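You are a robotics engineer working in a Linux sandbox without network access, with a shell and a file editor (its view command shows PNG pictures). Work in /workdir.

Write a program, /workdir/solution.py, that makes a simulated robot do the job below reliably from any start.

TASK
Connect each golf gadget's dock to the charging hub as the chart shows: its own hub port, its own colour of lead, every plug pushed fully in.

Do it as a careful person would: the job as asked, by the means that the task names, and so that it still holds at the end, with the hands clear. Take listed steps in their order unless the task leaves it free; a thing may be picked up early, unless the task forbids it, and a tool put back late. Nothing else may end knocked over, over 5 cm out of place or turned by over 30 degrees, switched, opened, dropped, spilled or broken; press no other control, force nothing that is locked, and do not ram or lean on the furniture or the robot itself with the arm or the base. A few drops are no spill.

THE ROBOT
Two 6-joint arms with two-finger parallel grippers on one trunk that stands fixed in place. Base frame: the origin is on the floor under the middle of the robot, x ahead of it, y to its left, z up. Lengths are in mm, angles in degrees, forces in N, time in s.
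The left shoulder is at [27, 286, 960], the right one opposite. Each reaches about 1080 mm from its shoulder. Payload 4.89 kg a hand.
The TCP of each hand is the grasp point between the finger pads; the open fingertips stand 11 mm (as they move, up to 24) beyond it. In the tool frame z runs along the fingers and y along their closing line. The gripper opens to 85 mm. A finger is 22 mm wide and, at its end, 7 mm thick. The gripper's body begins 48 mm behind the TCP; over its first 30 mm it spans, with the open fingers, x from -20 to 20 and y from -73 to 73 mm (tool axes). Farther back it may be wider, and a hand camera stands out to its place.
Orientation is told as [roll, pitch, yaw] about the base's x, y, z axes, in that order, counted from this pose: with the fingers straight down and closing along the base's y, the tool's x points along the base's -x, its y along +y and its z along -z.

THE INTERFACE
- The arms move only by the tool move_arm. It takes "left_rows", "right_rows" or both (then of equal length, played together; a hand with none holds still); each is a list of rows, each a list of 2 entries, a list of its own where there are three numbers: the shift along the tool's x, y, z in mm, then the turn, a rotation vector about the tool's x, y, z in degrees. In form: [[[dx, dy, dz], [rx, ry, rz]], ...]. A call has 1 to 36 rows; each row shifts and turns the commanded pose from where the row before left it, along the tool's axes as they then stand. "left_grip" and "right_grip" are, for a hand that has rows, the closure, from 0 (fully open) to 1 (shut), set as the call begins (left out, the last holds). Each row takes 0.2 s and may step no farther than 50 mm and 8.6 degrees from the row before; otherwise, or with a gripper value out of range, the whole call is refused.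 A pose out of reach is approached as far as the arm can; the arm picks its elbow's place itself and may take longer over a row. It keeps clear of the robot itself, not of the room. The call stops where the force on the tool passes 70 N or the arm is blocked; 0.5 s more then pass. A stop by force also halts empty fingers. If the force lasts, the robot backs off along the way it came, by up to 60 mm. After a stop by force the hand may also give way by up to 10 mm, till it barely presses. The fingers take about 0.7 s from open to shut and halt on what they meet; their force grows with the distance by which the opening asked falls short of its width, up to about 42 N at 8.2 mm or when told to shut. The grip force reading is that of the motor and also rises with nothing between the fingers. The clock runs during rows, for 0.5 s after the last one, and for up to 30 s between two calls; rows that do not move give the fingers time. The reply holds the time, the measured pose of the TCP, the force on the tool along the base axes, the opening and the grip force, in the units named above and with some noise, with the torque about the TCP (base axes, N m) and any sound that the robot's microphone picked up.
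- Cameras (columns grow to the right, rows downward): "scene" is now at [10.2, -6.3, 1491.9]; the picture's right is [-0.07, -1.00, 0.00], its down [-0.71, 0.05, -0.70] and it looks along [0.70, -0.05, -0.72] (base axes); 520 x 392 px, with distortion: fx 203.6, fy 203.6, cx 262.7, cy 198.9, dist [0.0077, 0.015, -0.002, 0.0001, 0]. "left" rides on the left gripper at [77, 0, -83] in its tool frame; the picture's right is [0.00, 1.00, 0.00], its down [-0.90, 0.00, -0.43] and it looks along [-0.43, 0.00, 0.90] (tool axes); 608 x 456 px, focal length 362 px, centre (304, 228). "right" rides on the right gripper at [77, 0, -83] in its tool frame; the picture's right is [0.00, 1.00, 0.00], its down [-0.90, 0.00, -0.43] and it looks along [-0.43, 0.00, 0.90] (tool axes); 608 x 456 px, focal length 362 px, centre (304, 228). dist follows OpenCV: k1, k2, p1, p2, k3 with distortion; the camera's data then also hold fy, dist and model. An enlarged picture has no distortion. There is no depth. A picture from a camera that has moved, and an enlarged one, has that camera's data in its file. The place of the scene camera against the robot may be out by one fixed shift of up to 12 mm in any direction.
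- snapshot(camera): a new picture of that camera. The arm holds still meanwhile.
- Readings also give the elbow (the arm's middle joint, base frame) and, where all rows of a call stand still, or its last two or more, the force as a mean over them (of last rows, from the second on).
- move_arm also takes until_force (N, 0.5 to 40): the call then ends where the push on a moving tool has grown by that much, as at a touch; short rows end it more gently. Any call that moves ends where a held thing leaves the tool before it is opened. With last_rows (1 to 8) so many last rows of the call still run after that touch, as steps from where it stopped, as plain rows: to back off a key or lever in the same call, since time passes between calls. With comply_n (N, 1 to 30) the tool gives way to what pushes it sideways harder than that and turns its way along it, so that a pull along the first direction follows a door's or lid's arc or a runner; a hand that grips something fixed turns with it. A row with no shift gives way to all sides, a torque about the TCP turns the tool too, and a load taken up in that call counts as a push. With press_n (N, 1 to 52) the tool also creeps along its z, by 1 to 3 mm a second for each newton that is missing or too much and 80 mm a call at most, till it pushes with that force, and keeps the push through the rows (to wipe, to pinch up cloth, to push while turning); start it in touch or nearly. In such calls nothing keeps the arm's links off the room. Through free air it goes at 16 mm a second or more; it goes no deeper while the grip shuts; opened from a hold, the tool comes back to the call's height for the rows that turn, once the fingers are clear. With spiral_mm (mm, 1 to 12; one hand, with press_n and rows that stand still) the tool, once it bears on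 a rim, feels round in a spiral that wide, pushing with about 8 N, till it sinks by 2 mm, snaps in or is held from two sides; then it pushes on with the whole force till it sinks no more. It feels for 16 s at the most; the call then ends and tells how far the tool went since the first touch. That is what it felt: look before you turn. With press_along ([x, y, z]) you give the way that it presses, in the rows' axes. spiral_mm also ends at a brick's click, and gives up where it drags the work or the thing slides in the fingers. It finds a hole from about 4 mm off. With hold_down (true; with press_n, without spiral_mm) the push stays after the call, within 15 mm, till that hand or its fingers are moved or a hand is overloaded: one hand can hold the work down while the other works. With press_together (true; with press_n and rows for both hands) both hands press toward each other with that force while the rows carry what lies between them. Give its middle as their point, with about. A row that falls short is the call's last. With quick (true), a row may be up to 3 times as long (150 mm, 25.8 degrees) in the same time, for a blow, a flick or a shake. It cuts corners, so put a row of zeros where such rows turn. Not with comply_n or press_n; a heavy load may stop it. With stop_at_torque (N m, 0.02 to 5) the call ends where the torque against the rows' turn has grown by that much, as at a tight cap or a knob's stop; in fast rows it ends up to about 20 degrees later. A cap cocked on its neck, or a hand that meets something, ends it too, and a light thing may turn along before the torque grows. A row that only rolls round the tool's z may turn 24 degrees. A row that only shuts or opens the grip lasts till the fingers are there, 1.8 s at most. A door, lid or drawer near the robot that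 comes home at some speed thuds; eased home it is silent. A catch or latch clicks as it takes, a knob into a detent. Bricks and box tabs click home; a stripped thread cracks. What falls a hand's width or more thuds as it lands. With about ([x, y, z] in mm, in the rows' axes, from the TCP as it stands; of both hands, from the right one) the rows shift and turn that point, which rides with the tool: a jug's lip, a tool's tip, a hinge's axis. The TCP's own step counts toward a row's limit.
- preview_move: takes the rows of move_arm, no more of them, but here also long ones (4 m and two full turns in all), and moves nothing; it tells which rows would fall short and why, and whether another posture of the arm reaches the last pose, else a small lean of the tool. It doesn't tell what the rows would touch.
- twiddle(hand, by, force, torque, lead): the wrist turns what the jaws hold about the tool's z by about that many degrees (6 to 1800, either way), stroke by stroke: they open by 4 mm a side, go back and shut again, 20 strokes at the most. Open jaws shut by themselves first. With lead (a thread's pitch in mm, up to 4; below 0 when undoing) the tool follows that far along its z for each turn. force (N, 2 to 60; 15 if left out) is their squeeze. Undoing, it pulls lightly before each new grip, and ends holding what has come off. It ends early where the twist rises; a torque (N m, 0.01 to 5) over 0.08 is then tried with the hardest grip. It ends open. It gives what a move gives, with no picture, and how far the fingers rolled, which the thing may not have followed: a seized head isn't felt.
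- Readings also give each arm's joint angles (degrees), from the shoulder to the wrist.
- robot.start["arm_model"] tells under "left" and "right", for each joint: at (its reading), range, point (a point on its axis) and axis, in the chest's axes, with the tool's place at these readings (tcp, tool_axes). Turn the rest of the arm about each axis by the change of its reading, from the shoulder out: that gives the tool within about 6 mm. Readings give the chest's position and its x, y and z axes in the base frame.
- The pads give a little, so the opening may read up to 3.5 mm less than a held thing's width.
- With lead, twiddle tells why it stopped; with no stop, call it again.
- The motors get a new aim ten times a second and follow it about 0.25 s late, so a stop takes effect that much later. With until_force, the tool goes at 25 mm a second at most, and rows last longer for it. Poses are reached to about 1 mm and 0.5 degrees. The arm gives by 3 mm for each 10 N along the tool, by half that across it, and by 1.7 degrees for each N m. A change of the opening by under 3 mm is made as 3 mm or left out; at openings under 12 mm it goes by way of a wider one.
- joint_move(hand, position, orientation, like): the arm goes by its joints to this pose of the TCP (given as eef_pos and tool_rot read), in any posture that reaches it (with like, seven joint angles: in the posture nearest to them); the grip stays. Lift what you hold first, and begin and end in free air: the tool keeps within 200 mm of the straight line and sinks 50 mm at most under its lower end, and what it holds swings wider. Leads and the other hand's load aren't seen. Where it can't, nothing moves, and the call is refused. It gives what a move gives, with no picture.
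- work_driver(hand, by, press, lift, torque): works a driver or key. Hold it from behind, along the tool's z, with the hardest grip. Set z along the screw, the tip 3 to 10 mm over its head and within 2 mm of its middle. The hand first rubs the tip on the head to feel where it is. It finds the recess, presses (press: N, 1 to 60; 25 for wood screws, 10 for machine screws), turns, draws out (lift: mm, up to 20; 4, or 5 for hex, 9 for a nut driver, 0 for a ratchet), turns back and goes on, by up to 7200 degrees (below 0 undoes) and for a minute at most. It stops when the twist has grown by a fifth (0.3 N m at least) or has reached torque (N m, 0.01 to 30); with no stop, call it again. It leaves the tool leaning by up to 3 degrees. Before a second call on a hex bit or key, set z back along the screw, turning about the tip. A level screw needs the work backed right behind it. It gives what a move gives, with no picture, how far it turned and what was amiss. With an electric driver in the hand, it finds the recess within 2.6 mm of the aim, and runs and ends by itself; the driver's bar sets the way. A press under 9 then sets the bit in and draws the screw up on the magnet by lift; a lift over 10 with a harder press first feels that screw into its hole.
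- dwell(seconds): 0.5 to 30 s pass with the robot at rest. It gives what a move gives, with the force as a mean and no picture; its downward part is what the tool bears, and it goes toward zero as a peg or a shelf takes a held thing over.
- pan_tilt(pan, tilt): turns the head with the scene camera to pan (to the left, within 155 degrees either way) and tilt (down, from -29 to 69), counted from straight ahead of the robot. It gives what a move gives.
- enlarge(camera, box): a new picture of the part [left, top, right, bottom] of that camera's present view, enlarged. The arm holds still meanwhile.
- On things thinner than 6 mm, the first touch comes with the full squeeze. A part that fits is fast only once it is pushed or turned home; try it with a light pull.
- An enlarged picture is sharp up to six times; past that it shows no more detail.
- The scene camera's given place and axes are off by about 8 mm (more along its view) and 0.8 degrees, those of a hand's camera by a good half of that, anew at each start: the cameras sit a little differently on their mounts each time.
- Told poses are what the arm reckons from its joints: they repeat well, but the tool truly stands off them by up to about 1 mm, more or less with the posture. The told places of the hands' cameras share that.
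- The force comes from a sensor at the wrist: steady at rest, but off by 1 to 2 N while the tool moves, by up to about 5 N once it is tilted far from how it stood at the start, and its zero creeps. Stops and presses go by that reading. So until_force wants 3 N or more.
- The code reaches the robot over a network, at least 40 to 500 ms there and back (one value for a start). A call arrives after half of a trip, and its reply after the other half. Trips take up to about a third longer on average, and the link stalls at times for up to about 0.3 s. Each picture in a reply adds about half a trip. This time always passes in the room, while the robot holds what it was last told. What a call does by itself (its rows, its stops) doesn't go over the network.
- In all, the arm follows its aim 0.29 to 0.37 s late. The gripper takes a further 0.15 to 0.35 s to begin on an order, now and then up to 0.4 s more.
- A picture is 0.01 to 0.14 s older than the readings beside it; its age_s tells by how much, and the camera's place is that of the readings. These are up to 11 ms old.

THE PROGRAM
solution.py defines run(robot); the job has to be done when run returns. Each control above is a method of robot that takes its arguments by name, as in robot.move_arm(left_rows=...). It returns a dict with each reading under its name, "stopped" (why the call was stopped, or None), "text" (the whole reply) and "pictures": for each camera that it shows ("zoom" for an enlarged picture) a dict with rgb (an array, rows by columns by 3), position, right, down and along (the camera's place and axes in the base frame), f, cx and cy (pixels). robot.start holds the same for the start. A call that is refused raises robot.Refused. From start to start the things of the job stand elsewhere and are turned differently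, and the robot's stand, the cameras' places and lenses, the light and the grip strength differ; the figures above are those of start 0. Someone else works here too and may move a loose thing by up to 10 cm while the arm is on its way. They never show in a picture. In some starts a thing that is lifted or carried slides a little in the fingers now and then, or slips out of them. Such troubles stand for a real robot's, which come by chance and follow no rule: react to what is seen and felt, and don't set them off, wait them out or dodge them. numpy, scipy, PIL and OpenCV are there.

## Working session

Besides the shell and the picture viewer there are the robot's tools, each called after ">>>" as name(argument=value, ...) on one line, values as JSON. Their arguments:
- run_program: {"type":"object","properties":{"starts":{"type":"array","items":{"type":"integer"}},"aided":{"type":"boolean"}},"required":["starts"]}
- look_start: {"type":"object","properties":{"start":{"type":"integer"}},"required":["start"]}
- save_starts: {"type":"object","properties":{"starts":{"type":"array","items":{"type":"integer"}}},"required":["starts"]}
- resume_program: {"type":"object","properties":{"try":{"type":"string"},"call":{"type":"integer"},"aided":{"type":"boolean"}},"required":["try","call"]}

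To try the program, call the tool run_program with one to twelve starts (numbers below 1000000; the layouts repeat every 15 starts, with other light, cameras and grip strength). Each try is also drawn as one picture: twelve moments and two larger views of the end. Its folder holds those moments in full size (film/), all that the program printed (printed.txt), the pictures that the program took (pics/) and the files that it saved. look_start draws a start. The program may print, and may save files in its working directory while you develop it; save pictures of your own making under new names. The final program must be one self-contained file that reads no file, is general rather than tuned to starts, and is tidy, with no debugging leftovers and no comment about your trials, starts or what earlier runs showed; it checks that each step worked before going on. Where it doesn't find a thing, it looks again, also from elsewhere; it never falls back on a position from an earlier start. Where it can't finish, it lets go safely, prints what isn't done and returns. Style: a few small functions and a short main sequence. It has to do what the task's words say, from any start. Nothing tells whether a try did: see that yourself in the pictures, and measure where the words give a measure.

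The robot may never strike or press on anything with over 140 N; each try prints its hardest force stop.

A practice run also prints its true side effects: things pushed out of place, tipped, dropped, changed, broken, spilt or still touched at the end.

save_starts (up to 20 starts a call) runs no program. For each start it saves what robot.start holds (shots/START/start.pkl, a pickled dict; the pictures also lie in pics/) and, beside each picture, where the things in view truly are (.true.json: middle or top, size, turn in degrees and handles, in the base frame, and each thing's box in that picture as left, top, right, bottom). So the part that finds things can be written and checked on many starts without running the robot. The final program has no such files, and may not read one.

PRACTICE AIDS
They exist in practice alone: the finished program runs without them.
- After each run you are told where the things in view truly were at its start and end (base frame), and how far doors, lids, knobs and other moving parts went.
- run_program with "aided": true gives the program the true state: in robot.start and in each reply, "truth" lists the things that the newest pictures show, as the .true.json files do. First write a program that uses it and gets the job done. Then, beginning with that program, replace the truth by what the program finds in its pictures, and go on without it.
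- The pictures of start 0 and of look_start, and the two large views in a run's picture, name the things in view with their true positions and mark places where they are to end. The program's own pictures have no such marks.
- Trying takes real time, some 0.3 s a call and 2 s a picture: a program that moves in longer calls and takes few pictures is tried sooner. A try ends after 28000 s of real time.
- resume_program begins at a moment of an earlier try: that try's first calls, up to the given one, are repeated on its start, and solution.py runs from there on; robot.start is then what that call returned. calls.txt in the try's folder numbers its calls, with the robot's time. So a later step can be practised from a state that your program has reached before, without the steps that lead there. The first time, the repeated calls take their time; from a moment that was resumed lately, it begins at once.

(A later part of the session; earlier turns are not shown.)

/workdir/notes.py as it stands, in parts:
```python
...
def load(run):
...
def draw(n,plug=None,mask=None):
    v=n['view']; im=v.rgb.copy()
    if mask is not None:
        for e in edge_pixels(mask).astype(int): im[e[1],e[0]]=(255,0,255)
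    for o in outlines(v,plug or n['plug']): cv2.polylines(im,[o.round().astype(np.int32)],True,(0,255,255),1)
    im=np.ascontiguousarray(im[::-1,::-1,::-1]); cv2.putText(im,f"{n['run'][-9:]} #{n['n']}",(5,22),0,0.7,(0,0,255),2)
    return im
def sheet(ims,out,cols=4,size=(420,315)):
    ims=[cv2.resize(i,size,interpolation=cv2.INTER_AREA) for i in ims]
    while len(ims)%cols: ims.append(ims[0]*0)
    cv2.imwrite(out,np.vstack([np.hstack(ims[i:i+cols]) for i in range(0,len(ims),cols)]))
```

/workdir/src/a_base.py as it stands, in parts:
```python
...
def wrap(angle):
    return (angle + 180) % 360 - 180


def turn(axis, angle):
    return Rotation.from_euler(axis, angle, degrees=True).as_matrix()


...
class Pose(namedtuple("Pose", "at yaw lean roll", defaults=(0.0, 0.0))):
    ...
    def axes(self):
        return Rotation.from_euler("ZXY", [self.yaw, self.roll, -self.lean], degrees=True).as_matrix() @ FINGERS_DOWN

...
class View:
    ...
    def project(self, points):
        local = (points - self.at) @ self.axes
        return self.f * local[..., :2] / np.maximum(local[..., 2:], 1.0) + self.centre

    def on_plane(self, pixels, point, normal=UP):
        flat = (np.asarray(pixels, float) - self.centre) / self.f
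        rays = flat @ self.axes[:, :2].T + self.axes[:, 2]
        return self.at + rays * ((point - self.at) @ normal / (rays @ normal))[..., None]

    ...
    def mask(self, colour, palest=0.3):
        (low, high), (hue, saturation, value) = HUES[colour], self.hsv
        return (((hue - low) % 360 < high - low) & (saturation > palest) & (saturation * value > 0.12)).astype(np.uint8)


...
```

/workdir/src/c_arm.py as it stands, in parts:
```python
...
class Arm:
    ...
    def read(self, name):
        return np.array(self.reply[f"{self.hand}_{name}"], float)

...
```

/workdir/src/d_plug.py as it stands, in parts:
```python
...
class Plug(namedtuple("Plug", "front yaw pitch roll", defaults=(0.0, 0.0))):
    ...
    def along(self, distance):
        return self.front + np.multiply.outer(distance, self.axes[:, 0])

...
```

```bash
cd /workdir && cat > t_st2.py <<'E'
exec(open('notes.py').read())
ims=[]
for r in ['runs/011_start11','runs/011_start0','runs/011_start14']:
    N=[n for n in load(r) if n['kind']=='hover']
    i=0
    while i<len(N):
        g=[N[i]]
        if i+1<len(N) and N[i+1]['n']==N[i]['n']: g.append(N[i+1])
        i+=len(g); n=g[0]; p=n['plug']
        if not n['truth']: continue
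        t=min(n['truth'],key=lambda t:np.linalg.norm(p.middle-t['centre']))
        e=(p.along(-15.5)-t['centre'])@turn('z',p.yaw)
        # per-view error on the true plane
        pv=[]
        for m in g:
            v=m['view']; q=v.on_plane(v.project(p.along(-15.5)),np.array(t['centre'])+[0,0,0.4]); pv.append(((q-t['centre'])@turn('z',p.yaw))[:2].round(1))
        print(r[-2:],n['n'],n['colour'][0],len(g),e.round(1),'pitch',round(p.pitch),t['tilt']-90,'roll',round(p.roll),'yaw',round(wrap(p.yaw)),'lean',round(n['pose'].lean),'side',round((g[0]['view'].at-g[-1]['view'].at)@n['pose'].axes[:,1]),pv,[round(m['pic']['age_s'],2) for m in g])
        if abs(e[2])>3: ims+=[draw(m,mask=m['view'].mask(m['colour'])) for m in g]
sheet(ims[:12],'v/m1.png')
E
python3 t_st2.py | sed 's/array//g'
```

```text
11 37 r 2 [-1.4 -0.4  2.4] pitch 2 0 roll 4 yaw 162 lean 10 side 111 [([-2.4,  0.9]), ([-2.4, -0.4])] [0.03, 0.03]
11 56 r 2 [0.  0.4 0.3] pitch -2 0 roll -24 yaw -111 lean 10 side -110 [([-0. ,  0.3]), ([-0. ,  0.4])] [0.04, 0.02]
11 80 r 2 [ 0.3 -0.9  1.4] pitch -1 0 roll -1 yaw 70 lean 24 side 111 [([ 1.1, -1.5]), ([ 1.1, -0.8])] [0.05, 0.04]
11 100 y 1 [ 1.2 -0.4 -2.9] pitch 0 0 roll -3 yaw 177 lean 10 side 0 [([-0.6, -0.1])] [0.04]
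11 125 y 2 [ 0.5 -0.3 -2.2] pitch -1 0 roll 1 yaw -56 lean 24 side -109 [([-1.4, -2.1]), ([-1.5, -0.3])] [0.03, 0.03]
11 151 y 2 [ 0.1 -0.2 -1.7] pitch -1 0 roll -2 yaw -73 lean 24 side 111 [([-1.4,  1.3]), ([-1.5, -0.2])] [0.03, 0.04]
11 174 b 2 [-1.1  0.3  1.4] pitch -2 0 roll 5 yaw 175 lean 2 side -109 [([-0.6,  0.9]), ([-0.6,  0.3])] [0.03, 0.04]
11 199 b 2 [-0.  -0.5  1.7] pitch -4 -3 roll 0 yaw 64 lean 24 side 111 [([ 1. , -1.4]), ([ 1. , -0.4])] [0.05, 0.04]
11 232 b 2 [ 1.1 -0.5  0.3] pitch -12 -10 roll -2 yaw 58 lean 24 side 110 [([ 1. , -0.5]), ([ 1. , -0.5])] [0.05, 0.04]
11 259 b 2 [ 1.2 -0.9  0.2] pitch -10 -8 roll -2 yaw 59 lean 24 side 111 [([ 1.1, -0.8]), ([ 1.1, -0.9])] [0.05, 0.02]
11 293 b 2 [ 0.6 -0.9  0.9] pitch -9 -7 roll -3 yaw 61 lean 24 side 110 [([ 1. , -1.3]), ([ 1. , -0.9])] [0.04, 0.05]
11 319 b 2 [ 0.7 -0.2  1.4] pitch -8 -6 roll 2 yaw 62 lean 24 side 109 [([ 1.6, -0.9]), ([ 1.6, -0.1])] [0.04, 0.05]
11 340 p 1 [  4.2   0.8 -10. ] pitch 8 0 roll -2 yaw 171 lean 2 side 0 [([-0.6,  0.6])] [0.05]
11 352 p 1 [ 3.7  1.  -9.7] pitch 12 0 roll 5 yaw 171 lean 2 side 0 [([-0.9,  0.8])] [0.04]
11 372 p 2 [ 0.5  0.4 -2.8] pitch -1 0 roll 27 yaw 118 lean 10 side 109 [([-1.2,  2.4]), ([-1.3,  0.4])] [0.03, 0.05]
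11 399 p 2 [ 0.6 -0.1 -2.6] pitch -8 -6 roll 1 yaw -66 lean 24 side -111 [([-1.8, -2.2]), ([-1.9,  0.1])] [0.03, 0.04]
11 424 g 2 [ 2.  -0.4  0.8] pitch -3 0 roll -7 yaw 12 lean 10 side 109 [([ 2.3, -0.6]), ([ 2.3, -0.3])] [0.05, 0.05]
11 449 g 2 [ 0.1 -0.6  1.4] pitch -2 0 roll -1 yaw 112 lean 24 side 111 [([ 0.9, -1.3]), ([ 0.9, -0.6])] [0.06, 0.05]
11 475 g 2 [ 2.1 -0.7  0.4] pitch -12 -10 roll -1 yaw 45 lean 24 side 110 [([ 2.1, -0.7]), ([ 2.1, -0.7])] [0.03, 0.04]
t0 37 r 2 [0.4 0.7 1.6] pitch -2 0 roll -6 yaw 161 lean 10 side 110 [([1., 0.]), ([1. , 0.7])] [0.05, 0.03]
t0 66 r 2 [0.1 1.1 1.2] pitch -1 0 roll -2 yaw 73 lean 24 side 111 [([0.7, 0.6]), ([0.7, 1.1])] [0.04, 0.05]
t0 89 y 2 [-0.5  1.   0. ] pitch -2 0 roll -1 yaw -164 lean 10 side 111 [([-0.7,  1.2]), ([-0.7,  1. ])] [0.03, 0.04]
t0 124 y 2 [-0.1  0.7 -1.1] pitch -1 0 roll -4 yaw -104 lean 10 side 110 [([-0.8,  1.5]), ([-0.9,  0.6])] [0.05, 0.04]
t0 149 y 2 [ 0.6  0.9 -1. ] pitch -3 -1 roll -1 yaw -67 lean 24 side 110 [([-0.5,  1.9]), ([-0.6,  0.8])] [0.04, 0.04]
t0 175 y 2 [ 0.4  0.5 -1. ] pitch -7 -4 roll -2 yaw -78 lean 24 side 108 [([-0.7,  1.5]), ([-0.7,  0.5])] [0.02, 0.04]
t0 204 y 2 [ 0.3  0.7 -1.9] pitch -6 -5 roll -2 yaw -80 lean 24 side 111 [([-1.4,  2.3]), ([-1.5,  0.6])] [0.02, 0.05]
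t0 227 b 2 [1.1 0.5 0.2] pitch -1 0 roll 3 yaw 163 lean 10 side -111 [([1. , 0.3]), ([1. , 0.5])] [0.04, 0.06]
t0 254 b 2 [0.1 0.7 0.2] pitch -2 0 roll -1 yaw 71 lean 24 side 109 [([-0. ,  0.9]), ([-0.1,  0.7])] [0.04, 0.05]
t0 281 b 2 [-0.2  1.   0.9] pitch -1 0 roll -2 yaw 72 lean 24 side 111 [([0.2, 0.6]), ([0.2, 1. ])] [0.04, 0.03]
t0 308 b 2 [0.4 0.6 1.3] pitch -2 0 roll -2 yaw 75 lean 24 side 110 [([1., 0.]), ([1. , 0.7])] [0.06, 0.06]
t0 330 p 1 [ 3.2 -0.1 -6. ] pitch 0 0 roll 0 yaw 176 lean 10 side 0 [([-0.5, -0.2])] [0.03]
t0 340 p 1 [ 0.  -0.6 -1.8] pitch -1 0 roll -4 yaw 175 lean 10 side 0 [([-1.2, -0.3])] [0.03]
t0 368 p 2 [ 0.5  0.7 -1.6] pitch -4 -1 roll -3 yaw -70 lean 24 side 111 [([-1. ,  2.1]), ([-1.1,  0.7])] [0.04, 0.05]
t0 392 g 2 [ 0.8 -0.4 -1.4] pitch -3 0 roll -6 yaw -170 lean 10 side 109 [([-0.3,  0.7]), ([-0.3, -0.4])] [0.04, 0.03]
t0 421 g 2 [ 1.1 -0.1 -2.2] pitch -19 -17 roll -5 yaw -59 lean 24 side -110 [([-1.2, -1.8]), ([-1.1,  0.2])] [0.04, 0.03]
t0 438 g 2 [ 1.2  0.9 -1.2] pitch -4 -2 roll 10 yaw -71 lean 24 side -110 [([-0. , -0.2]), ([-0.1,  1. ])] [0.04, 0.04]
t0 464 g 2 [ 0.2  0.6 -1.4] pitch -6 -3 roll 4 yaw -76 lean 24 side 111 [([-1.2,  1.8]), ([-1.2,  0.5])] [0.05, 0.04]
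14 37 r 2 [ 0.9 -1.2  2.1] pitch -1 0 roll 2 yaw -174 lean 10 side -109 [([ 2. , -0.3]), ([ 1.9, -1.4])] [0.04, 0.04]
14 64 r 2 [ 1.8 -0.2  1.1] pitch 1 3 roll -2 yaw 72 lean 24 side 109 [([ 2.3, -0.7]), ([ 2.4, -0.2])] [0.04, 0.03]
14 89 y 2 [ 0.9  0.  -2.5] pitch 0 0 roll -4 yaw -174 lean 2 side 111 [([-0.4,  1.6]), ([-0.4,  0. ])] [0.03, 0.02]
14 116 y 2 [ 1.   0.  -0.6] pitch -2 0 roll 3 yaw -64 lean 24 side -111 [([ 0.2, -0.7]), ([0.1, 0.1])] [0.03, 0.01]
14 138 b 2 [-0.7 -1.1  3. ] pitch -1 0 roll -4 yaw -169 lean 10 side -110 [([1.1, 0.3]), ([ 0.8, -1.4])] [0.05, 0.04]
14 164 b 2 [ 1.3 -0.6  1.6] pitch -3 0 roll -2 yaw 64 lean 24 side 109 [([ 2.2, -1.4]), ([ 2.3, -0.6])] [0.03, 0.05]
14 194 p 2 [ 0.5 -0.3 -2.1] pitch 1 0 roll -10 yaw -172 lean 2 side 110 [([-0. ,  1.4]), ([-0.6,  0.1])] [0.04, 0.02]
14 208 p 2 [-0.7 -0.6 -1.1] pitch 1 0 roll -3 yaw -172 lean 10 side 111 [([ 0.2, -1.4]), ([ 0.1, -0.5])] [0.03, 0.04]
14 226 p 2 [ 2.5 -3.1  6.1] pitch 15 0 roll -43 yaw 180 lean 10 side 112 [([-0.9, -0.1]), ([-0.6, -3.8])] [0.01, 0.03]
14 233 p 2 [-0.9 -0.1 -0.5] pitch 1 0 roll -3 yaw -172 lean 10 side 110 [([-0.4, -0.7]), ([-0.4, -0.1])] [0.03, 0.04]
14 240 p 2 [-0.5  0.3  0. ] pitch 3 0 roll -1 yaw -172 lean 10 side 111 [([-0.3,  0.1]), ([-0.3,  0.3])] [0.02, 0.04]
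14 247 p 2 [-1.2  0.5 -2.1] pitch 1 0 roll 2 yaw -168 lean 10 side 111 [([ 0.1, -1. ]), ([0.1, 0.5])] [0.01, 0.04]
14 273 p 2 [ 2.7  0.6 -2.6] pitch -3 0 roll 66 yaw 165 lean 10 side -111 [([ 0.8, -0.9]), ([1. , 0.9])] [0.04, 0.03]
14 381 p 2 [0.3 0.2 2.2] pitch -1 0 roll -11 yaw 11 lean 24 side 109 [([ 1.7, -1.1]), ([1.7, 0.1])] [0.03, 0.04]
14 405 g 2 [ 1.3  0.7 -1.6] pitch 0 0 roll 0 yaw 174 lean 10 side -110 [([ 0. , -0.2]), ([0.2, 1. ])] [0.04, 0.02]
14 439 g 2 [ 0.6  0.8 -2.2] pitch -8 -5 roll -7 yaw 122 lean 10 side 111 [([-0.9,  2.3]), ([-0.8,  0.7])] [0.03, 0.02]
14 464 g 2 [ 1.   0.  -1.2] pitch -2 0 roll 3 yaw -62 lean 24 side -112 [([-0.3, -1. ]), ([-0.3,  0.1])] [0.04, 0.03]
14 490 g 2 [ 0.9  0.4 -0.6] pitch -8 -6 roll 34 yaw -69 lean 24 side -110 [([ 0. , -0.3]), ([0. , 0.4])] [0.04, 0.04]
```

View /workdir/v/m1.png

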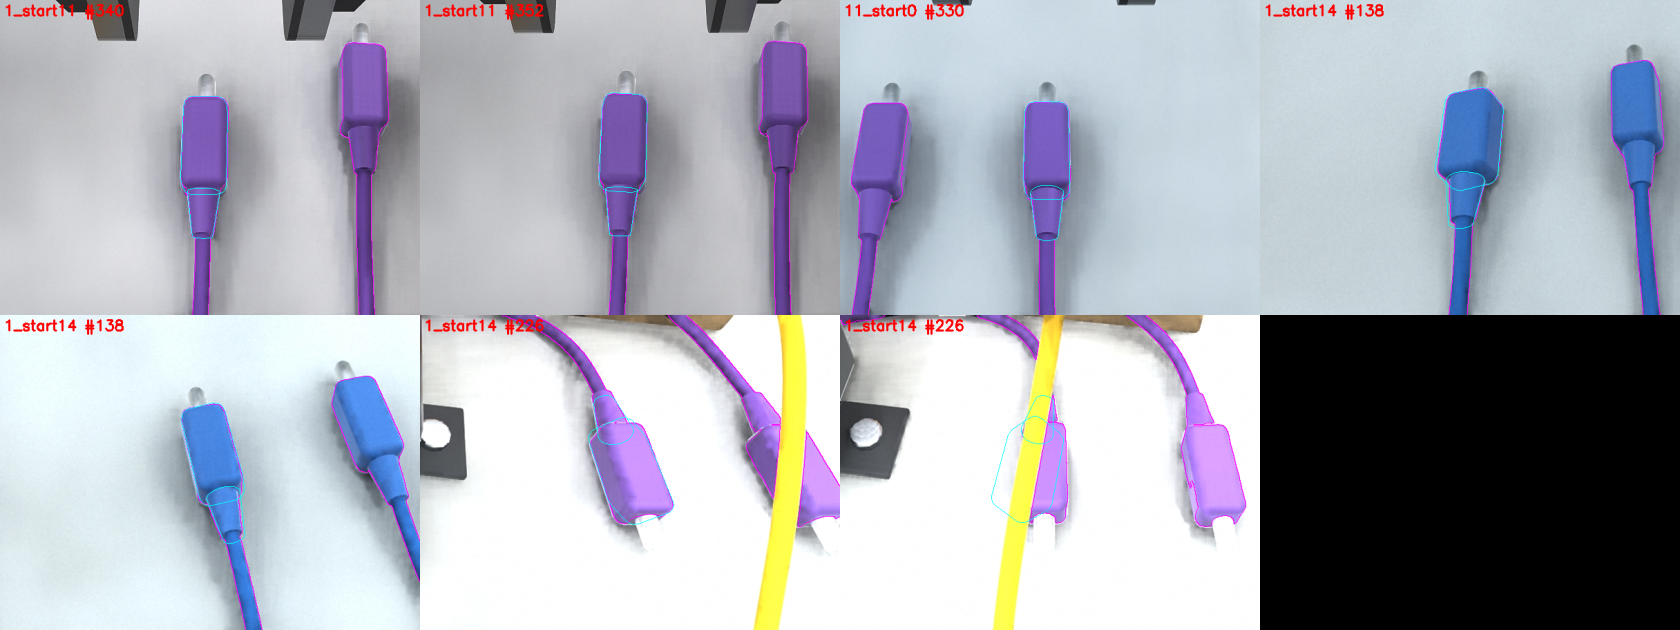

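```bash
cd /workdir && ls && wc -l src/*.py dbg.py && cat src/a_base.py src/b_rig.py
```

```text
base.py
build.sh
dbg.py
e1.py
e2.py
e3.py
e4.py
e5.py
mont.py
notes.py
pics
runs
sec.sh
shots
solution.py
src
start0
summ.py
t_ba.py
t_ch.py
t_col.py
t_in.py
t_plan.py
t_plug.py
t_rig.py
t_rig2.py
t_shape.py
t_st.py
t_st2.py
t_top.py
tri0.py
v
  124 src/a_base.py
   88 src/b_rig.py
  122 src/c_arm.py
  133 src/d_plug.py
  141 src/e_hold.py
  231 src/f_job.py
   40 dbg.py
  879 total
"""Connects each golf gadget's dock to the charging hub as the chart shows. Lengths in mm, angles in degrees."""
from collections import namedtuple
from functools import cached_property
from itertools import permutations, product

import cv2
import numpy as np
from scipy.optimize import least_squares, linear_sum_assignment
from scipy.spatial import cKDTree
from scipy.spatial.transform import Rotation

UP = np.array([0.0, 0.0, 1.0])
SIDE = {"left": 1, "right": -1}
FINGERS_DOWN = np.diag([-1.0, 1.0, -1.0])

# The hand: its camera and the point between the fingertips that takes a plug's axis, in tool axes.
CAMERA = np.array([77.0, 0.0, -83.0])
CAMERA_AXIS = np.array([-0.431, 0.0, 0.902])
FINGERTIP = 24.0
CRUISE, GAPE, PINCH = 260.0, 27.0, 15.5
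STILL = [[[0, 0, 0], [0, 0, 0]]] * 3

# The rig in its own frame: the origin is on the table under the hub's middle port, x points into the sockets.
SOCKETS = np.array([[0, y, 21.3] for y in (84, 42, 0, -42, -84)]
                   + [[84, y, 76] for y in (169.3, 72.2, -13.6, -98.8, -182.3)], float)
TABLE_FRONT = -150.0
HUB = np.array([[0, -114, 0], [57, 114, 50]], float)
BLOCKS = np.array([HUB, [[18, -136, 0], [40, 136, 7]], [[80, -224, 0], [168, 224, 52]],
                   [[84, -221, 50], [165, 221, 121]], [[90, -212, 120], [160, 215, 212]],
                   [[255, -380, 0], [450, 380, 450]]], float)

# A lead: its colours as hue ranges, its length, and its plug's barrel, square body and boot.
HUES = {"red": (-22, 16), "yellow": (40, 75), "green": (105, 162), "blue": (200, 234), "purple": (246, 295)}
HANG, SAG = 425.0, 65.0
BARREL, BODY, HALF, BOOT = 9.5, 28.0, 6.5, 13.0


# ---------------------------------------------------------------- geometry

def unit(v):
    return v / np.linalg.norm(v, axis=-1, keepdims=True)


def wrap(angle):
    return (angle + 180) % 360 - 180


def turn(axis, angle):
    return Rotation.from_euler(axis, angle, degrees=True).as_matrix()


def heading(v):
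    return np.degrees(np.arctan2(v[1], v[0]))


class Pose(namedtuple("Pose", "at yaw lean roll", defaults=(0.0, 0.0))):
    """A pose of the TCP. With lean the hand tips back toward its camera; yaw counts whole turns of the wrist."""

    @property
    def axes(self):
        return Rotation.from_euler("ZXY", [self.yaw, self.roll, -self.lean], degrees=True).as_matrix() @ FINGERS_DOWN

    def moved(self, by):
        return self._replace(at=self.at + by)

    def toward(self, other, share):
        return Pose(*(a + (b - a) * share for a, b in zip(self, other)))


def aim(target, distance, yaw, lean):
    """The pose from which the hand's camera has the target in the middle of its picture."""
    pose = Pose(np.zeros(3), yaw, lean)
    return pose.moved(target - pose.axes @ (CAMERA + distance * CAMERA_AXIS))


class View:
    """A picture with its camera. mount corrects the told camera: a shift and a turn in the camera's own axes.
    white is the colour of the table; if it isn't given, the brightest parts of the picture stand for it."""

    def __init__(self, picture, mount=np.zeros(6), white=None):
        self.picture, self.rgb, self.f = picture, picture["rgb"], picture["f"]
        told = np.column_stack([unit(np.asarray(picture[k], float)) for k in ("right", "down", "along")])
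        self.at = picture["position"] + told @ mount[:3]
        self.axes = told @ Rotation.from_rotvec(mount[3:], degrees=True).as_matrix()
        self.centre = np.array([picture["cx"], picture["cy"]]) - 0.5
        pale = self.rgb[::4, ::4].reshape(-1, 3)
        pale = pale[pale.min(axis=1) >= np.percentile(pale.min(axis=1), 88)]
        self.white = np.maximum(np.median(pale, axis=0), 1).astype(np.float32) if white is None else white

    def project(self, points):
        local = (points - self.at) @ self.axes
        return self.f * local[..., :2] / np.maximum(local[..., 2:], 1.0) + self.centre

    def on_plane(self, pixels, point, normal=UP):
        flat = (np.asarray(pixels, float) - self.centre) / self.f
        rays = flat @ self.axes[:, :2].T + self.axes[:, 2]
        return self.at + rays * ((point - self.at) @ normal / (rays @ normal))[..., None]

    def pixel_size(self, points):
        return (points - self.at) @ self.axes[:, 2] / self.f

    def sample(self, points, image):
        pixels = self.project(points).astype(np.float32)
        return cv2.remap(image, pixels[..., 0], pixels[..., 1], cv2.INTER_LINEAR)

    @cached_property
    def grey(self):
        return self.rgb.astype(np.float32).mean(axis=2)

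    @cached_property
    def hsv(self):
        return cv2.split(cv2.cvtColor(cv2.GaussianBlur(self.rgb / self.white, (0, 0), 0.6), cv2.COLOR_RGB2HSV))

    def mask(self, colour, palest=0.3):
        (low, high), (hue, saturation, value) = HUES[colour], self.hsv
        return (((hue - low) % 360 < high - low) & (saturation > palest) & (saturation * value > 0.12)).astype(np.uint8)


def grid(centre, right, down, half_width, half_height, step):
    """Points of a plane, laid out as the pixels of a picture of it."""
    u, v = (np.arange(-round(half / step), round(half / step) + 1) * step for half in (half_width, half_height))
    return centre + u[None, :, None] * right + v[:, None, None] * down


# ---------------------------------------------------------------- the hub and the docks

class Rig:
    """Where the hub and the row of docks stand; origin[2] is the height of the table."""

    def __init__(self, origin, yaw, offsets=0.0):
        self.origin, self.yaw, self.axes = np.asarray(origin, float), yaw, turn("z", yaw)
        self.inward, self.left = self.axes[:, 0], self.axes[:, 1]
        self.sockets = self.world(SOCKETS + offsets)

    def world(self, points):
        return self.origin + np.asarray(points, float) @ self.axes.T

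    def local(self, points):
        return (points - self.origin) @ self.axes

    def on_table(self, point):
        x, y, _ = self.local(point)
        return TABLE_FRONT - 15 < x < (450 if abs(y) > 215 else 85) and abs(y) < 680

    def resting_places(self, view, pixels):
        """Where a plug's middle is if it shows at these pixels and lies on the hub or else on the table."""
        high, low = (view.on_plane(pixels, self.world([0, 0, z + HALF])) for z in (HUB[1][2], 0))
        flat = self.local(high)[:, :2]
        return np.where(((flat > HUB[0][:2]) & (flat < HUB[1][:2])).all(axis=1, keepdims=True), high, low)


def ring_scores(view, points, step):
    """How much each point of a grid on an upright face looks like the middle of a socket's white ring."""
    half = round(10 / step)
    radius = np.hypot(*np.mgrid[-half:half + 1, -half:half + 1]) * step
    ring = np.exp(-((radius - 7.3) / 1.4) ** 2).astype(np.float32)
    face = cv2.copyMakeBorder(view.sample(points, view.grey), half, half, half, half, cv2.BORDER_REPLICATE)
    contrast = cv2.matchTemplate(face, (ring - ring.mean()) / np.abs(ring - ring.mean()).sum(), cv2.TM_CCORR)
    return cv2.matchTemplate(face, ring, cv2.TM_CCOEFF_NORMED) * np.clip(contrast / 4, 0, 1)


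def spot_rig(view, around):
    """The rig whose sockets best explain the rings in a distant picture, or None."""
    points = grid(around, np.array([0, -1.0, 0]), -UP, 450, 350, 1.0)
    score = np.max([ring_scores(view, points, step) for step in (0.77, 0.88, 1.0, 1.14, 1.3)], axis=0)
    peaks = np.argwhere((score == cv2.dilate(score, np.ones((9, 9)))) & (score > 0.4))
    peaks = peaks[np.argsort(-score[tuple(peaks.T)])[:40]]
    rings = view.project(points[tuple(peaks.T)])
    rays = view.on_plane(rings, view.at - UP) - view.at
    best, most = None, 5.5
    for first, last in ((0, 4), (5, 9), (6, 8)):
        span = SOCKETS[first] - SOCKETS[last]
        for a, b in np.argwhere(rays[:, None, 1] - rays[None, :, 1] > 0.05):
            yaw = heading(rays[a] - rays[b]) - 90
            if abs(yaw) < 25:
                socket = view.at + rays[a] * np.linalg.norm(span) / np.linalg.norm(rays[a] - rays[b])
                rig = Rig(socket - turn("z", yaw) @ SOCKETS[first], yaw)
                miss = np.linalg.norm(view.project(rig.sockets)[:, None] - rings, axis=2).min(axis=1)
                count = np.exp(-(miss * np.linalg.norm(socket - view.at) / view.f / 5) ** 2).sum()
                if count > most:
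                    best, most = rig, count
    return best


def find_rings(view, rig, reach):
    """{socket: pixel} for the rings of a close picture, each row of them sought within reach of its place."""
    step, found = 0.4, {}
    for row in (range(5), range(5, 10)):
        patches = [grid(rig.sockets[i], -rig.left, -UP, reach + 10, reach + 10, step) for i in row]
        scores = [ring_scores(view, patch, step) for patch in patches]
        total = sum(cv2.dilate(np.maximum(s, 0) ** 2, np.ones((9, 9))) for s in scores)
        shift = np.unravel_index(cv2.GaussianBlur(total, (0, 0), 2).argmax(), total.shape)
        near = np.hypot(*(np.indices(total.shape) - np.reshape(shift, (2, 1, 1)))) * step < 4
        for i, patch, score in zip(row, patches, scores):
            top = (score * near).max()
            weight = np.maximum(score * near - 0.85 * top, 0)
            if top > 0.7:
                found[i] = view.project(np.tensordot(weight, patch, 2) / weight.sum())
    return found


def adjust(rig, sightings):
    """The rig and the camera's mount that best fit one hand's sightings, a list of (picture, rings)."""
    def misfit(x):
        sockets = Rig(x[:3], x[3], x[10:].reshape(10, 3)).sockets
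        parts = [View(picture, x[4:10]).project(sockets[list(rings)]) - list(rings.values()) for picture, rings in sightings]
        return np.concatenate([x[4:10] / [5, 5, 10, 0.6, 0.6, 0.6], x[10:] / 0.4] + [p.ravel() for p in parts])

    x = least_squares(misfit, np.r_[rig.origin, rig.yaw, np.zeros(36)], loss="soft_l1", f_scale=2.0).x
    return Rig(x[:3], x[3], x[10:].reshape(10, 3)), x[4:10]
```

```bash
cd /workdir && cat src/c_arm.py src/d_plug.py
```

```text
# ---------------------------------------------------------------- the arms

def wrist(hand, pose):
    """(how far the arm is stretched, the angle of its last joint, its first wrist joint's place) at this pose."""
    axes, base = pose.axes, np.array([60.0, 420.0 * SIDE[hand], 960.0])
    centre = pose.at - 242 * axes[:, 2] - base
    pan = heading(centre) + SIDE[hand] * np.degrees(np.arcsin(min(134 / np.hypot(*centre[:2]), 1)))
    normal = turn("z", pan)[:, 1]
    link = unit(np.cross(axes[:, 2], normal))
    joint = centre - 100 * link
    spin = np.degrees(np.arctan2(np.cross(link, axes[:, 0]) @ axes[:, 2], -link @ axes[:, 0]))
    spin = pose.yaw - pan + wrap(spin - pose.yaw + pan)
    return np.linalg.norm(joint - normal * (joint @ normal)), spin, base + joint


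def reachable(hand, pose):
    stretch, spin, _ = wrist(hand, pose)
    return 250 < stretch < 795 and abs(spin) < 172


def hand_balls(opening):
    """Balls (x, y, z, radius) in tool axes that together cover the hand."""
    pad = opening / 2
    half = [(x, pad + 4, z, 4) for x in (-7, 7) for z in (20, 11, 2)]
    half += [(0, pad + 7, -10, 12), (0, pad + 10, -24, 14), (0, pad / 2 + 30, -44, 15), (0, pad / 4 + 46, -64, 14),
             (0, 22, -66, 21)]
    middle = [(0, 0, z, 38) for z in (-112, -145, -180)] + [(0, 0, -242, 64)]
    middle += [(-40, 0, -94, 19), (-40, 0, -112, 19), (84, 0, -99, 22), (55, 0, -112, 12)]
    return np.array(half + [(x, -y, z, r) for x, y, z, r in half] + middle, float)


class Arm:
    def __init__(self, robot, hand):
        self.robot, self.hand, self.reply = robot, hand, robot.start
        self.rig, self.mount, self.view = None, np.zeros(6), None

    def read(self, name):
        return np.array(self.reply[f"{self.hand}_{name}"], float)

    @property
    def pose(self):
        tool = Rotation.from_euler("xyz", self.read("tool_rot"), degrees=True)
        yaw, roll, pitch = tool.as_euler("ZXY", degrees=True)
        joints = self.read("joint angles")
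        wound = SIDE[self.hand] * (joints[6] - joints[0])
        return Pose(self.read("eef_pos"), wound + wrap(yaw - wound), -pitch, roll)

    def call(self, rows, opening=None, **options):
        if opening is not None:
            options[f"{self.hand}_grip"] = float(np.clip(1 - opening / 85, 0, 1))
        self.reply = self.robot.move_arm(**{f"{self.hand}_rows": rows}, **options)
        return not self.reply["stopped"]

    def move(self, *poses, step=40.0, **options):
        """Goes through the poses in straight lines; False if the move was stopped."""
        rows, last = [], self.pose
        for goal in poses:
            start = last
            count = int(max(np.linalg.norm(goal.at - start.at) / step, np.linalg.norm(np.subtract(goal[1:], start[1:])) / 7)) + 1
            for k in range(1, count + 1):
                pose = start.toward(goal, k / count)
                spin = Rotation.from_matrix(last.axes.T @ pose.axes).as_rotvec(degrees=True)
                rows.append([((pose.at - last.at) @ last.axes).tolist(), spin.tolist()])
                last = pose
        return all(self.call(rows[k:k + 36], **options) for k in range(0, len(rows), 36))

    def settle(self, pose):
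        """Goes to a pose close by and takes out what the arm is left off by."""
        for _ in range(3):
            if np.linalg.norm(self.pose.at - pose.at) > 0.7:
                self.move(pose, step=10)

    def grip(self, opening):
        self.call(STILL, opening)
        return float(self.read("opening"))

    def look(self):
        self.view = View(self.robot.snapshot(camera=self.hand)["pictures"][self.hand], self.mount)
        return self.view

    def zoom(self, target, width):
        """The camera's enlarged view of a piece this wide about the target."""
        pose = self.pose
        along, right = pose.axes @ CAMERA_AXIS, pose.axes[:, 1]
        whole = dict(self.view.picture, position=pose.at + pose.axes @ CAMERA, right=right, down=np.cross(along, right), along=along)
        return View(enlarged(self.robot, self.hand, View(whole, self.mount), target, width), self.mount, self.view.white)

    def fly(self, goal, **options):
        """Goes to a pose by way of a height that clears everything on the table."""
        here = self.pose
        if np.linalg.norm(here.at - goal.at) < 6 and np.abs(np.subtract(here[1:], goal[1:])).max() < 2:
            return True
        height = max(self.rig.origin[2] + CRUISE, min(here.at[2], goal.at[2]))
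        ends = [end.moved(max(height - end.at[2], 0) * UP) for end in (here, goal)]
        return self.move(*ends, goal, **options)

    def park(self):
        self.fly(Pose(self.rig.world([-80, 370 * SIDE[self.hand], 320]), self.rig.yaw), opening=85)


def enlarged(robot, camera, view, target, width):
    """An enlarged picture of the piece of a camera's view that is this wide about the target."""
    size = np.array(view.rgb.shape[1::-1])
    half = size * min(width / view.pixel_size(target) / size[0], 1) / 2
    middle = np.clip(view.project(target), half, size - half)
    box = np.r_[middle - half, middle + half].round()
    return robot.enlarge(camera=camera, box=[int(v) for v in box])["pictures"]["zoom"]


def clearance(arm, pose, opening):
    """How far the hand at this pose stays from the hub, the docks, the gadgets and the chart."""
    balls = hand_balls(opening)
    centres = arm.rig.local(np.vstack([pose.at + balls[:, :3] @ pose.axes.T, wrist(arm.hand, pose)[2]]))
    apart = np.maximum(np.maximum(BLOCKS[:, :1] - centres, centres - BLOCKS[:, 1:]), 0)
    return (np.linalg.norm(apart, axis=2) - np.r_[balls[:, 3], 64]).min()


def possible(arm, pose, opening=2 * HALF, margin=3.0):
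    own_side = SIDE[arm.hand] * arm.rig.local(pose.at)[1] > -130
    return own_side and reachable(arm.hand, pose) and clearance(arm, pose, opening) > margin


# ---------------------------------------------------------------- seeing plugs

def plug_shape(edge=3.0, wide=4.7, narrow=2.9):
    """Points whose hulls are the body, with its rounded edges, and the boot; the origin is at the barrel's root."""
    octant = unit(np.array([v for v in product(range(3), repeat=3) if any(v)], float))
    corner = [BODY / 2 - edge, HALF - edge, HALF - edge] + edge * octant
    body = np.vstack([corner * signs for signs in product((-1, 1), repeat=3)]) - [BODY / 2, 0, 0]
    around = np.linspace(0, 2 * np.pi, 24, endpoint=False)
    boot = [(x, r * np.cos(a), r * np.sin(a)) for x, r in ((-BODY, wide), (-BODY - BOOT, narrow)) for a in around]
    return body, np.array(boot)


PLUG_SHAPE = plug_shape()


class Plug(namedtuple("Plug", "front yaw pitch roll", defaults=(0.0, 0.0))):
    """The middle of a plug body's front face and the way its barrel points; pitch is upward."""

    @classmethod
    def about(cls, middle, yaw):
        return cls(middle + turn("z", yaw)[:, 0] * BODY / 2, yaw)

    @property
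    def axes(self):
        return Rotation.from_euler("ZYX", [self.yaw, -self.pitch, self.roll], degrees=True).as_matrix()

    def along(self, distance):
        return self.front + np.multiply.outer(distance, self.axes[:, 0])

    @property
    def middle(self):
        return self.along(-BODY / 2)


def outlines(view, plug):
    """The outlines of the body and of the boot in a picture, as convex polygons."""
    shapes = [view.project(plug.front + part @ plug.axes.T) for part in PLUG_SHAPE]
    return [s[cv2.convexHull(s.astype(np.float32), returnPoints=False).ravel()] for s in shapes]


def outside(polygon, pixels):
    """How far the pixels lie outside a convex polygon."""
    sides = np.roll(polygon, -1, axis=0) - polygon
    normals = sides[:, ::-1] * [1, -1] / (np.linalg.norm(sides, axis=1, keepdims=True) + 1e-9)
    return (pixels @ normals.T - (normals * polygon).sum(axis=1)).max(axis=1)


def edge_pixels(mask):
    """The points halfway between a mask's pixels and their neighbours outside it."""
    across, down = np.argwhere(mask[:, 1:] != mask[:, :-1]), np.argwhere(mask[1:] != mask[:-1])
    return np.vstack([across[:, ::-1] + [0.5, 0], down[:, ::-1] + [0, 0.5]])


def plug_edges(view, colour, plug):
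    """The edges about a plug of what has its colour and is about as saturated as it is."""
    saturation = np.median(view.sample(plug.along(np.arange(-38.0, -4))[None], view.hsv[1]))
    edges = edge_pixels(view.mask(colour, max(0.3, 0.6 * saturation)))
    return edges[np.linalg.norm(edges - view.project(plug.middle), axis=1) * view.pixel_size(plug.middle) < 45]


def off_outline(view, plug, pixels):
    """How many mm the pixels lie outside the plug's outline."""
    return np.minimum(*(outside(shape, pixels) for shape in outlines(view, plug))) * view.pixel_size(plug.middle)


def support(view, edges, plug):
    """The share of the plug's outline along which the picture has an edge."""
    size, shapes, rim = view.pixel_size(plug.middle), outlines(view, plug), []
    for own, other in (shapes, shapes[::-1]):
        closed = np.vstack([own, own[:1]])
        run = np.r_[0, np.cumsum(np.linalg.norm(np.diff(closed, axis=0), axis=1))]
        points = np.column_stack([np.interp(np.arange(0, run[-1], 0.7 / size), run, c) for c in closed.T])
        rim.append(points[outside(other, points) > 0])
    return float(np.mean(cKDTree(edges).query(np.vstack(rim))[0] < 1 + 0.5 / size))


def fit_plug(views, colour, guess, spread):
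    """The plug near a guess that fits the views best, and its least support. spread tells how far off the guess
    may be: ahead, sideways and upward, and in yaw, pitch and roll."""
    edges, spread = [plug_edges(view, colour, guess) for view in views], np.array(spread, float)

    def make(x):
        return Plug(guess.front + guess.axes @ (x[:3] * spread[:3]), *np.add(guess[1:], x[3:] * spread[3:]))

    def misfit(x, near, blur):
        plug = make(x)
        parts = [np.arctan(off_outline(view, plug, e) / blur) * np.sqrt(160 / len(e)) for view, e in zip(views, near)]
        return np.concatenate(parts + [np.arcsinh(x)])

    def near_outline(view, pixels, plug, gate):
        cord = np.linalg.norm(pixels - view.project(plug.along(-BODY - BOOT - 6)), axis=1) * view.pixel_size(plug.middle)
        pixels = pixels[(np.abs(off_outline(view, plug, pixels)) < gate) & (cord > 7)]
        return pixels[::len(pixels) // 300 + 1]

    x = np.zeros(6)
    for gate, blur in ((7, 3.0), (3, 1.0), (1.5, max(0.35, views[0].pixel_size(guess.middle) / 2))):
        near = [near_outline(view, e, make(x), gate) for view, e in zip(views, edges)]
        if min(map(len, near)) < 12:
            return guess, 0.0
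        x = least_squares(misfit, x, args=(near, blur), max_nfev=15).x
    return make(x), min(support(view, e, make(x)) for view, e in zip(views, edges))


def lying_guess(view, mask, middle):
    """The level plug about this middle that best covers the mask."""
    marks = np.array([(x, y, 0) for x in (-11, -5, 5, 11) for y in (-4, 4)] + [(x, 0, 0) for x in (-17, -21, -25, -29)]
                     + [(x, y, 0) for x in (-8, 0, 8) for y in (-13, 13)] + [(x, y, 0) for x in (21, 26) for y in (-3, 3)])
    worth = np.r_[np.ones(12), -0.7 * np.ones(10)]
    yaws = np.arange(0, 360, 10)
    covered = view.sample(np.array([middle + marks @ turn("z", yaw).T for yaw in yaws]), mask.astype(np.float32))
    return Plug.about(middle, float(yaws[(covered @ worth).argmax()]))


def find_plugs(view, colour, rig):
    """(plug, support) for the plugs of one colour that a picture shows lying on the table or on the hub."""
    mask = view.mask(colour)
    depth = cv2.distanceTransform(mask, cv2.DIST_L2, cv2.DIST_MASK_PRECISE)
    pixels = np.argwhere(depth > 2)[:, ::-1]
    thick = depth[pixels[:, 1], pixels[:, 0]] * view.pixel_size(rig.resting_places(view, pixels)) > 4.3
    cores = np.zeros_like(mask)
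    cores[pixels[thick, 1], pixels[thick, 0]] = 1
    _, _, stats, centres = cv2.connectedComponentsWithStats(cores)
    found = []
    for area, middle in zip(stats[1:, cv2.CC_STAT_AREA], rig.resting_places(view, centres[1:])):
        if 6 < area * view.pixel_size(middle) ** 2 < 700 and rig.on_table(middle):
            guess = lying_guess(view, mask, middle)
            fits = [fit_plug([view], colour, g, (8, 8, 0.2, 20, 1, 2)) for g in (guess, Plug.about(middle, guess.yaw + 180))]
            plug, share = max(fits, key=lambda fit: fit[1])
            if share > 0.66 and all(np.linalg.norm(plug.middle - other.middle) > 10 for other, _ in found):
                found.append((plug, share))
    return found
```

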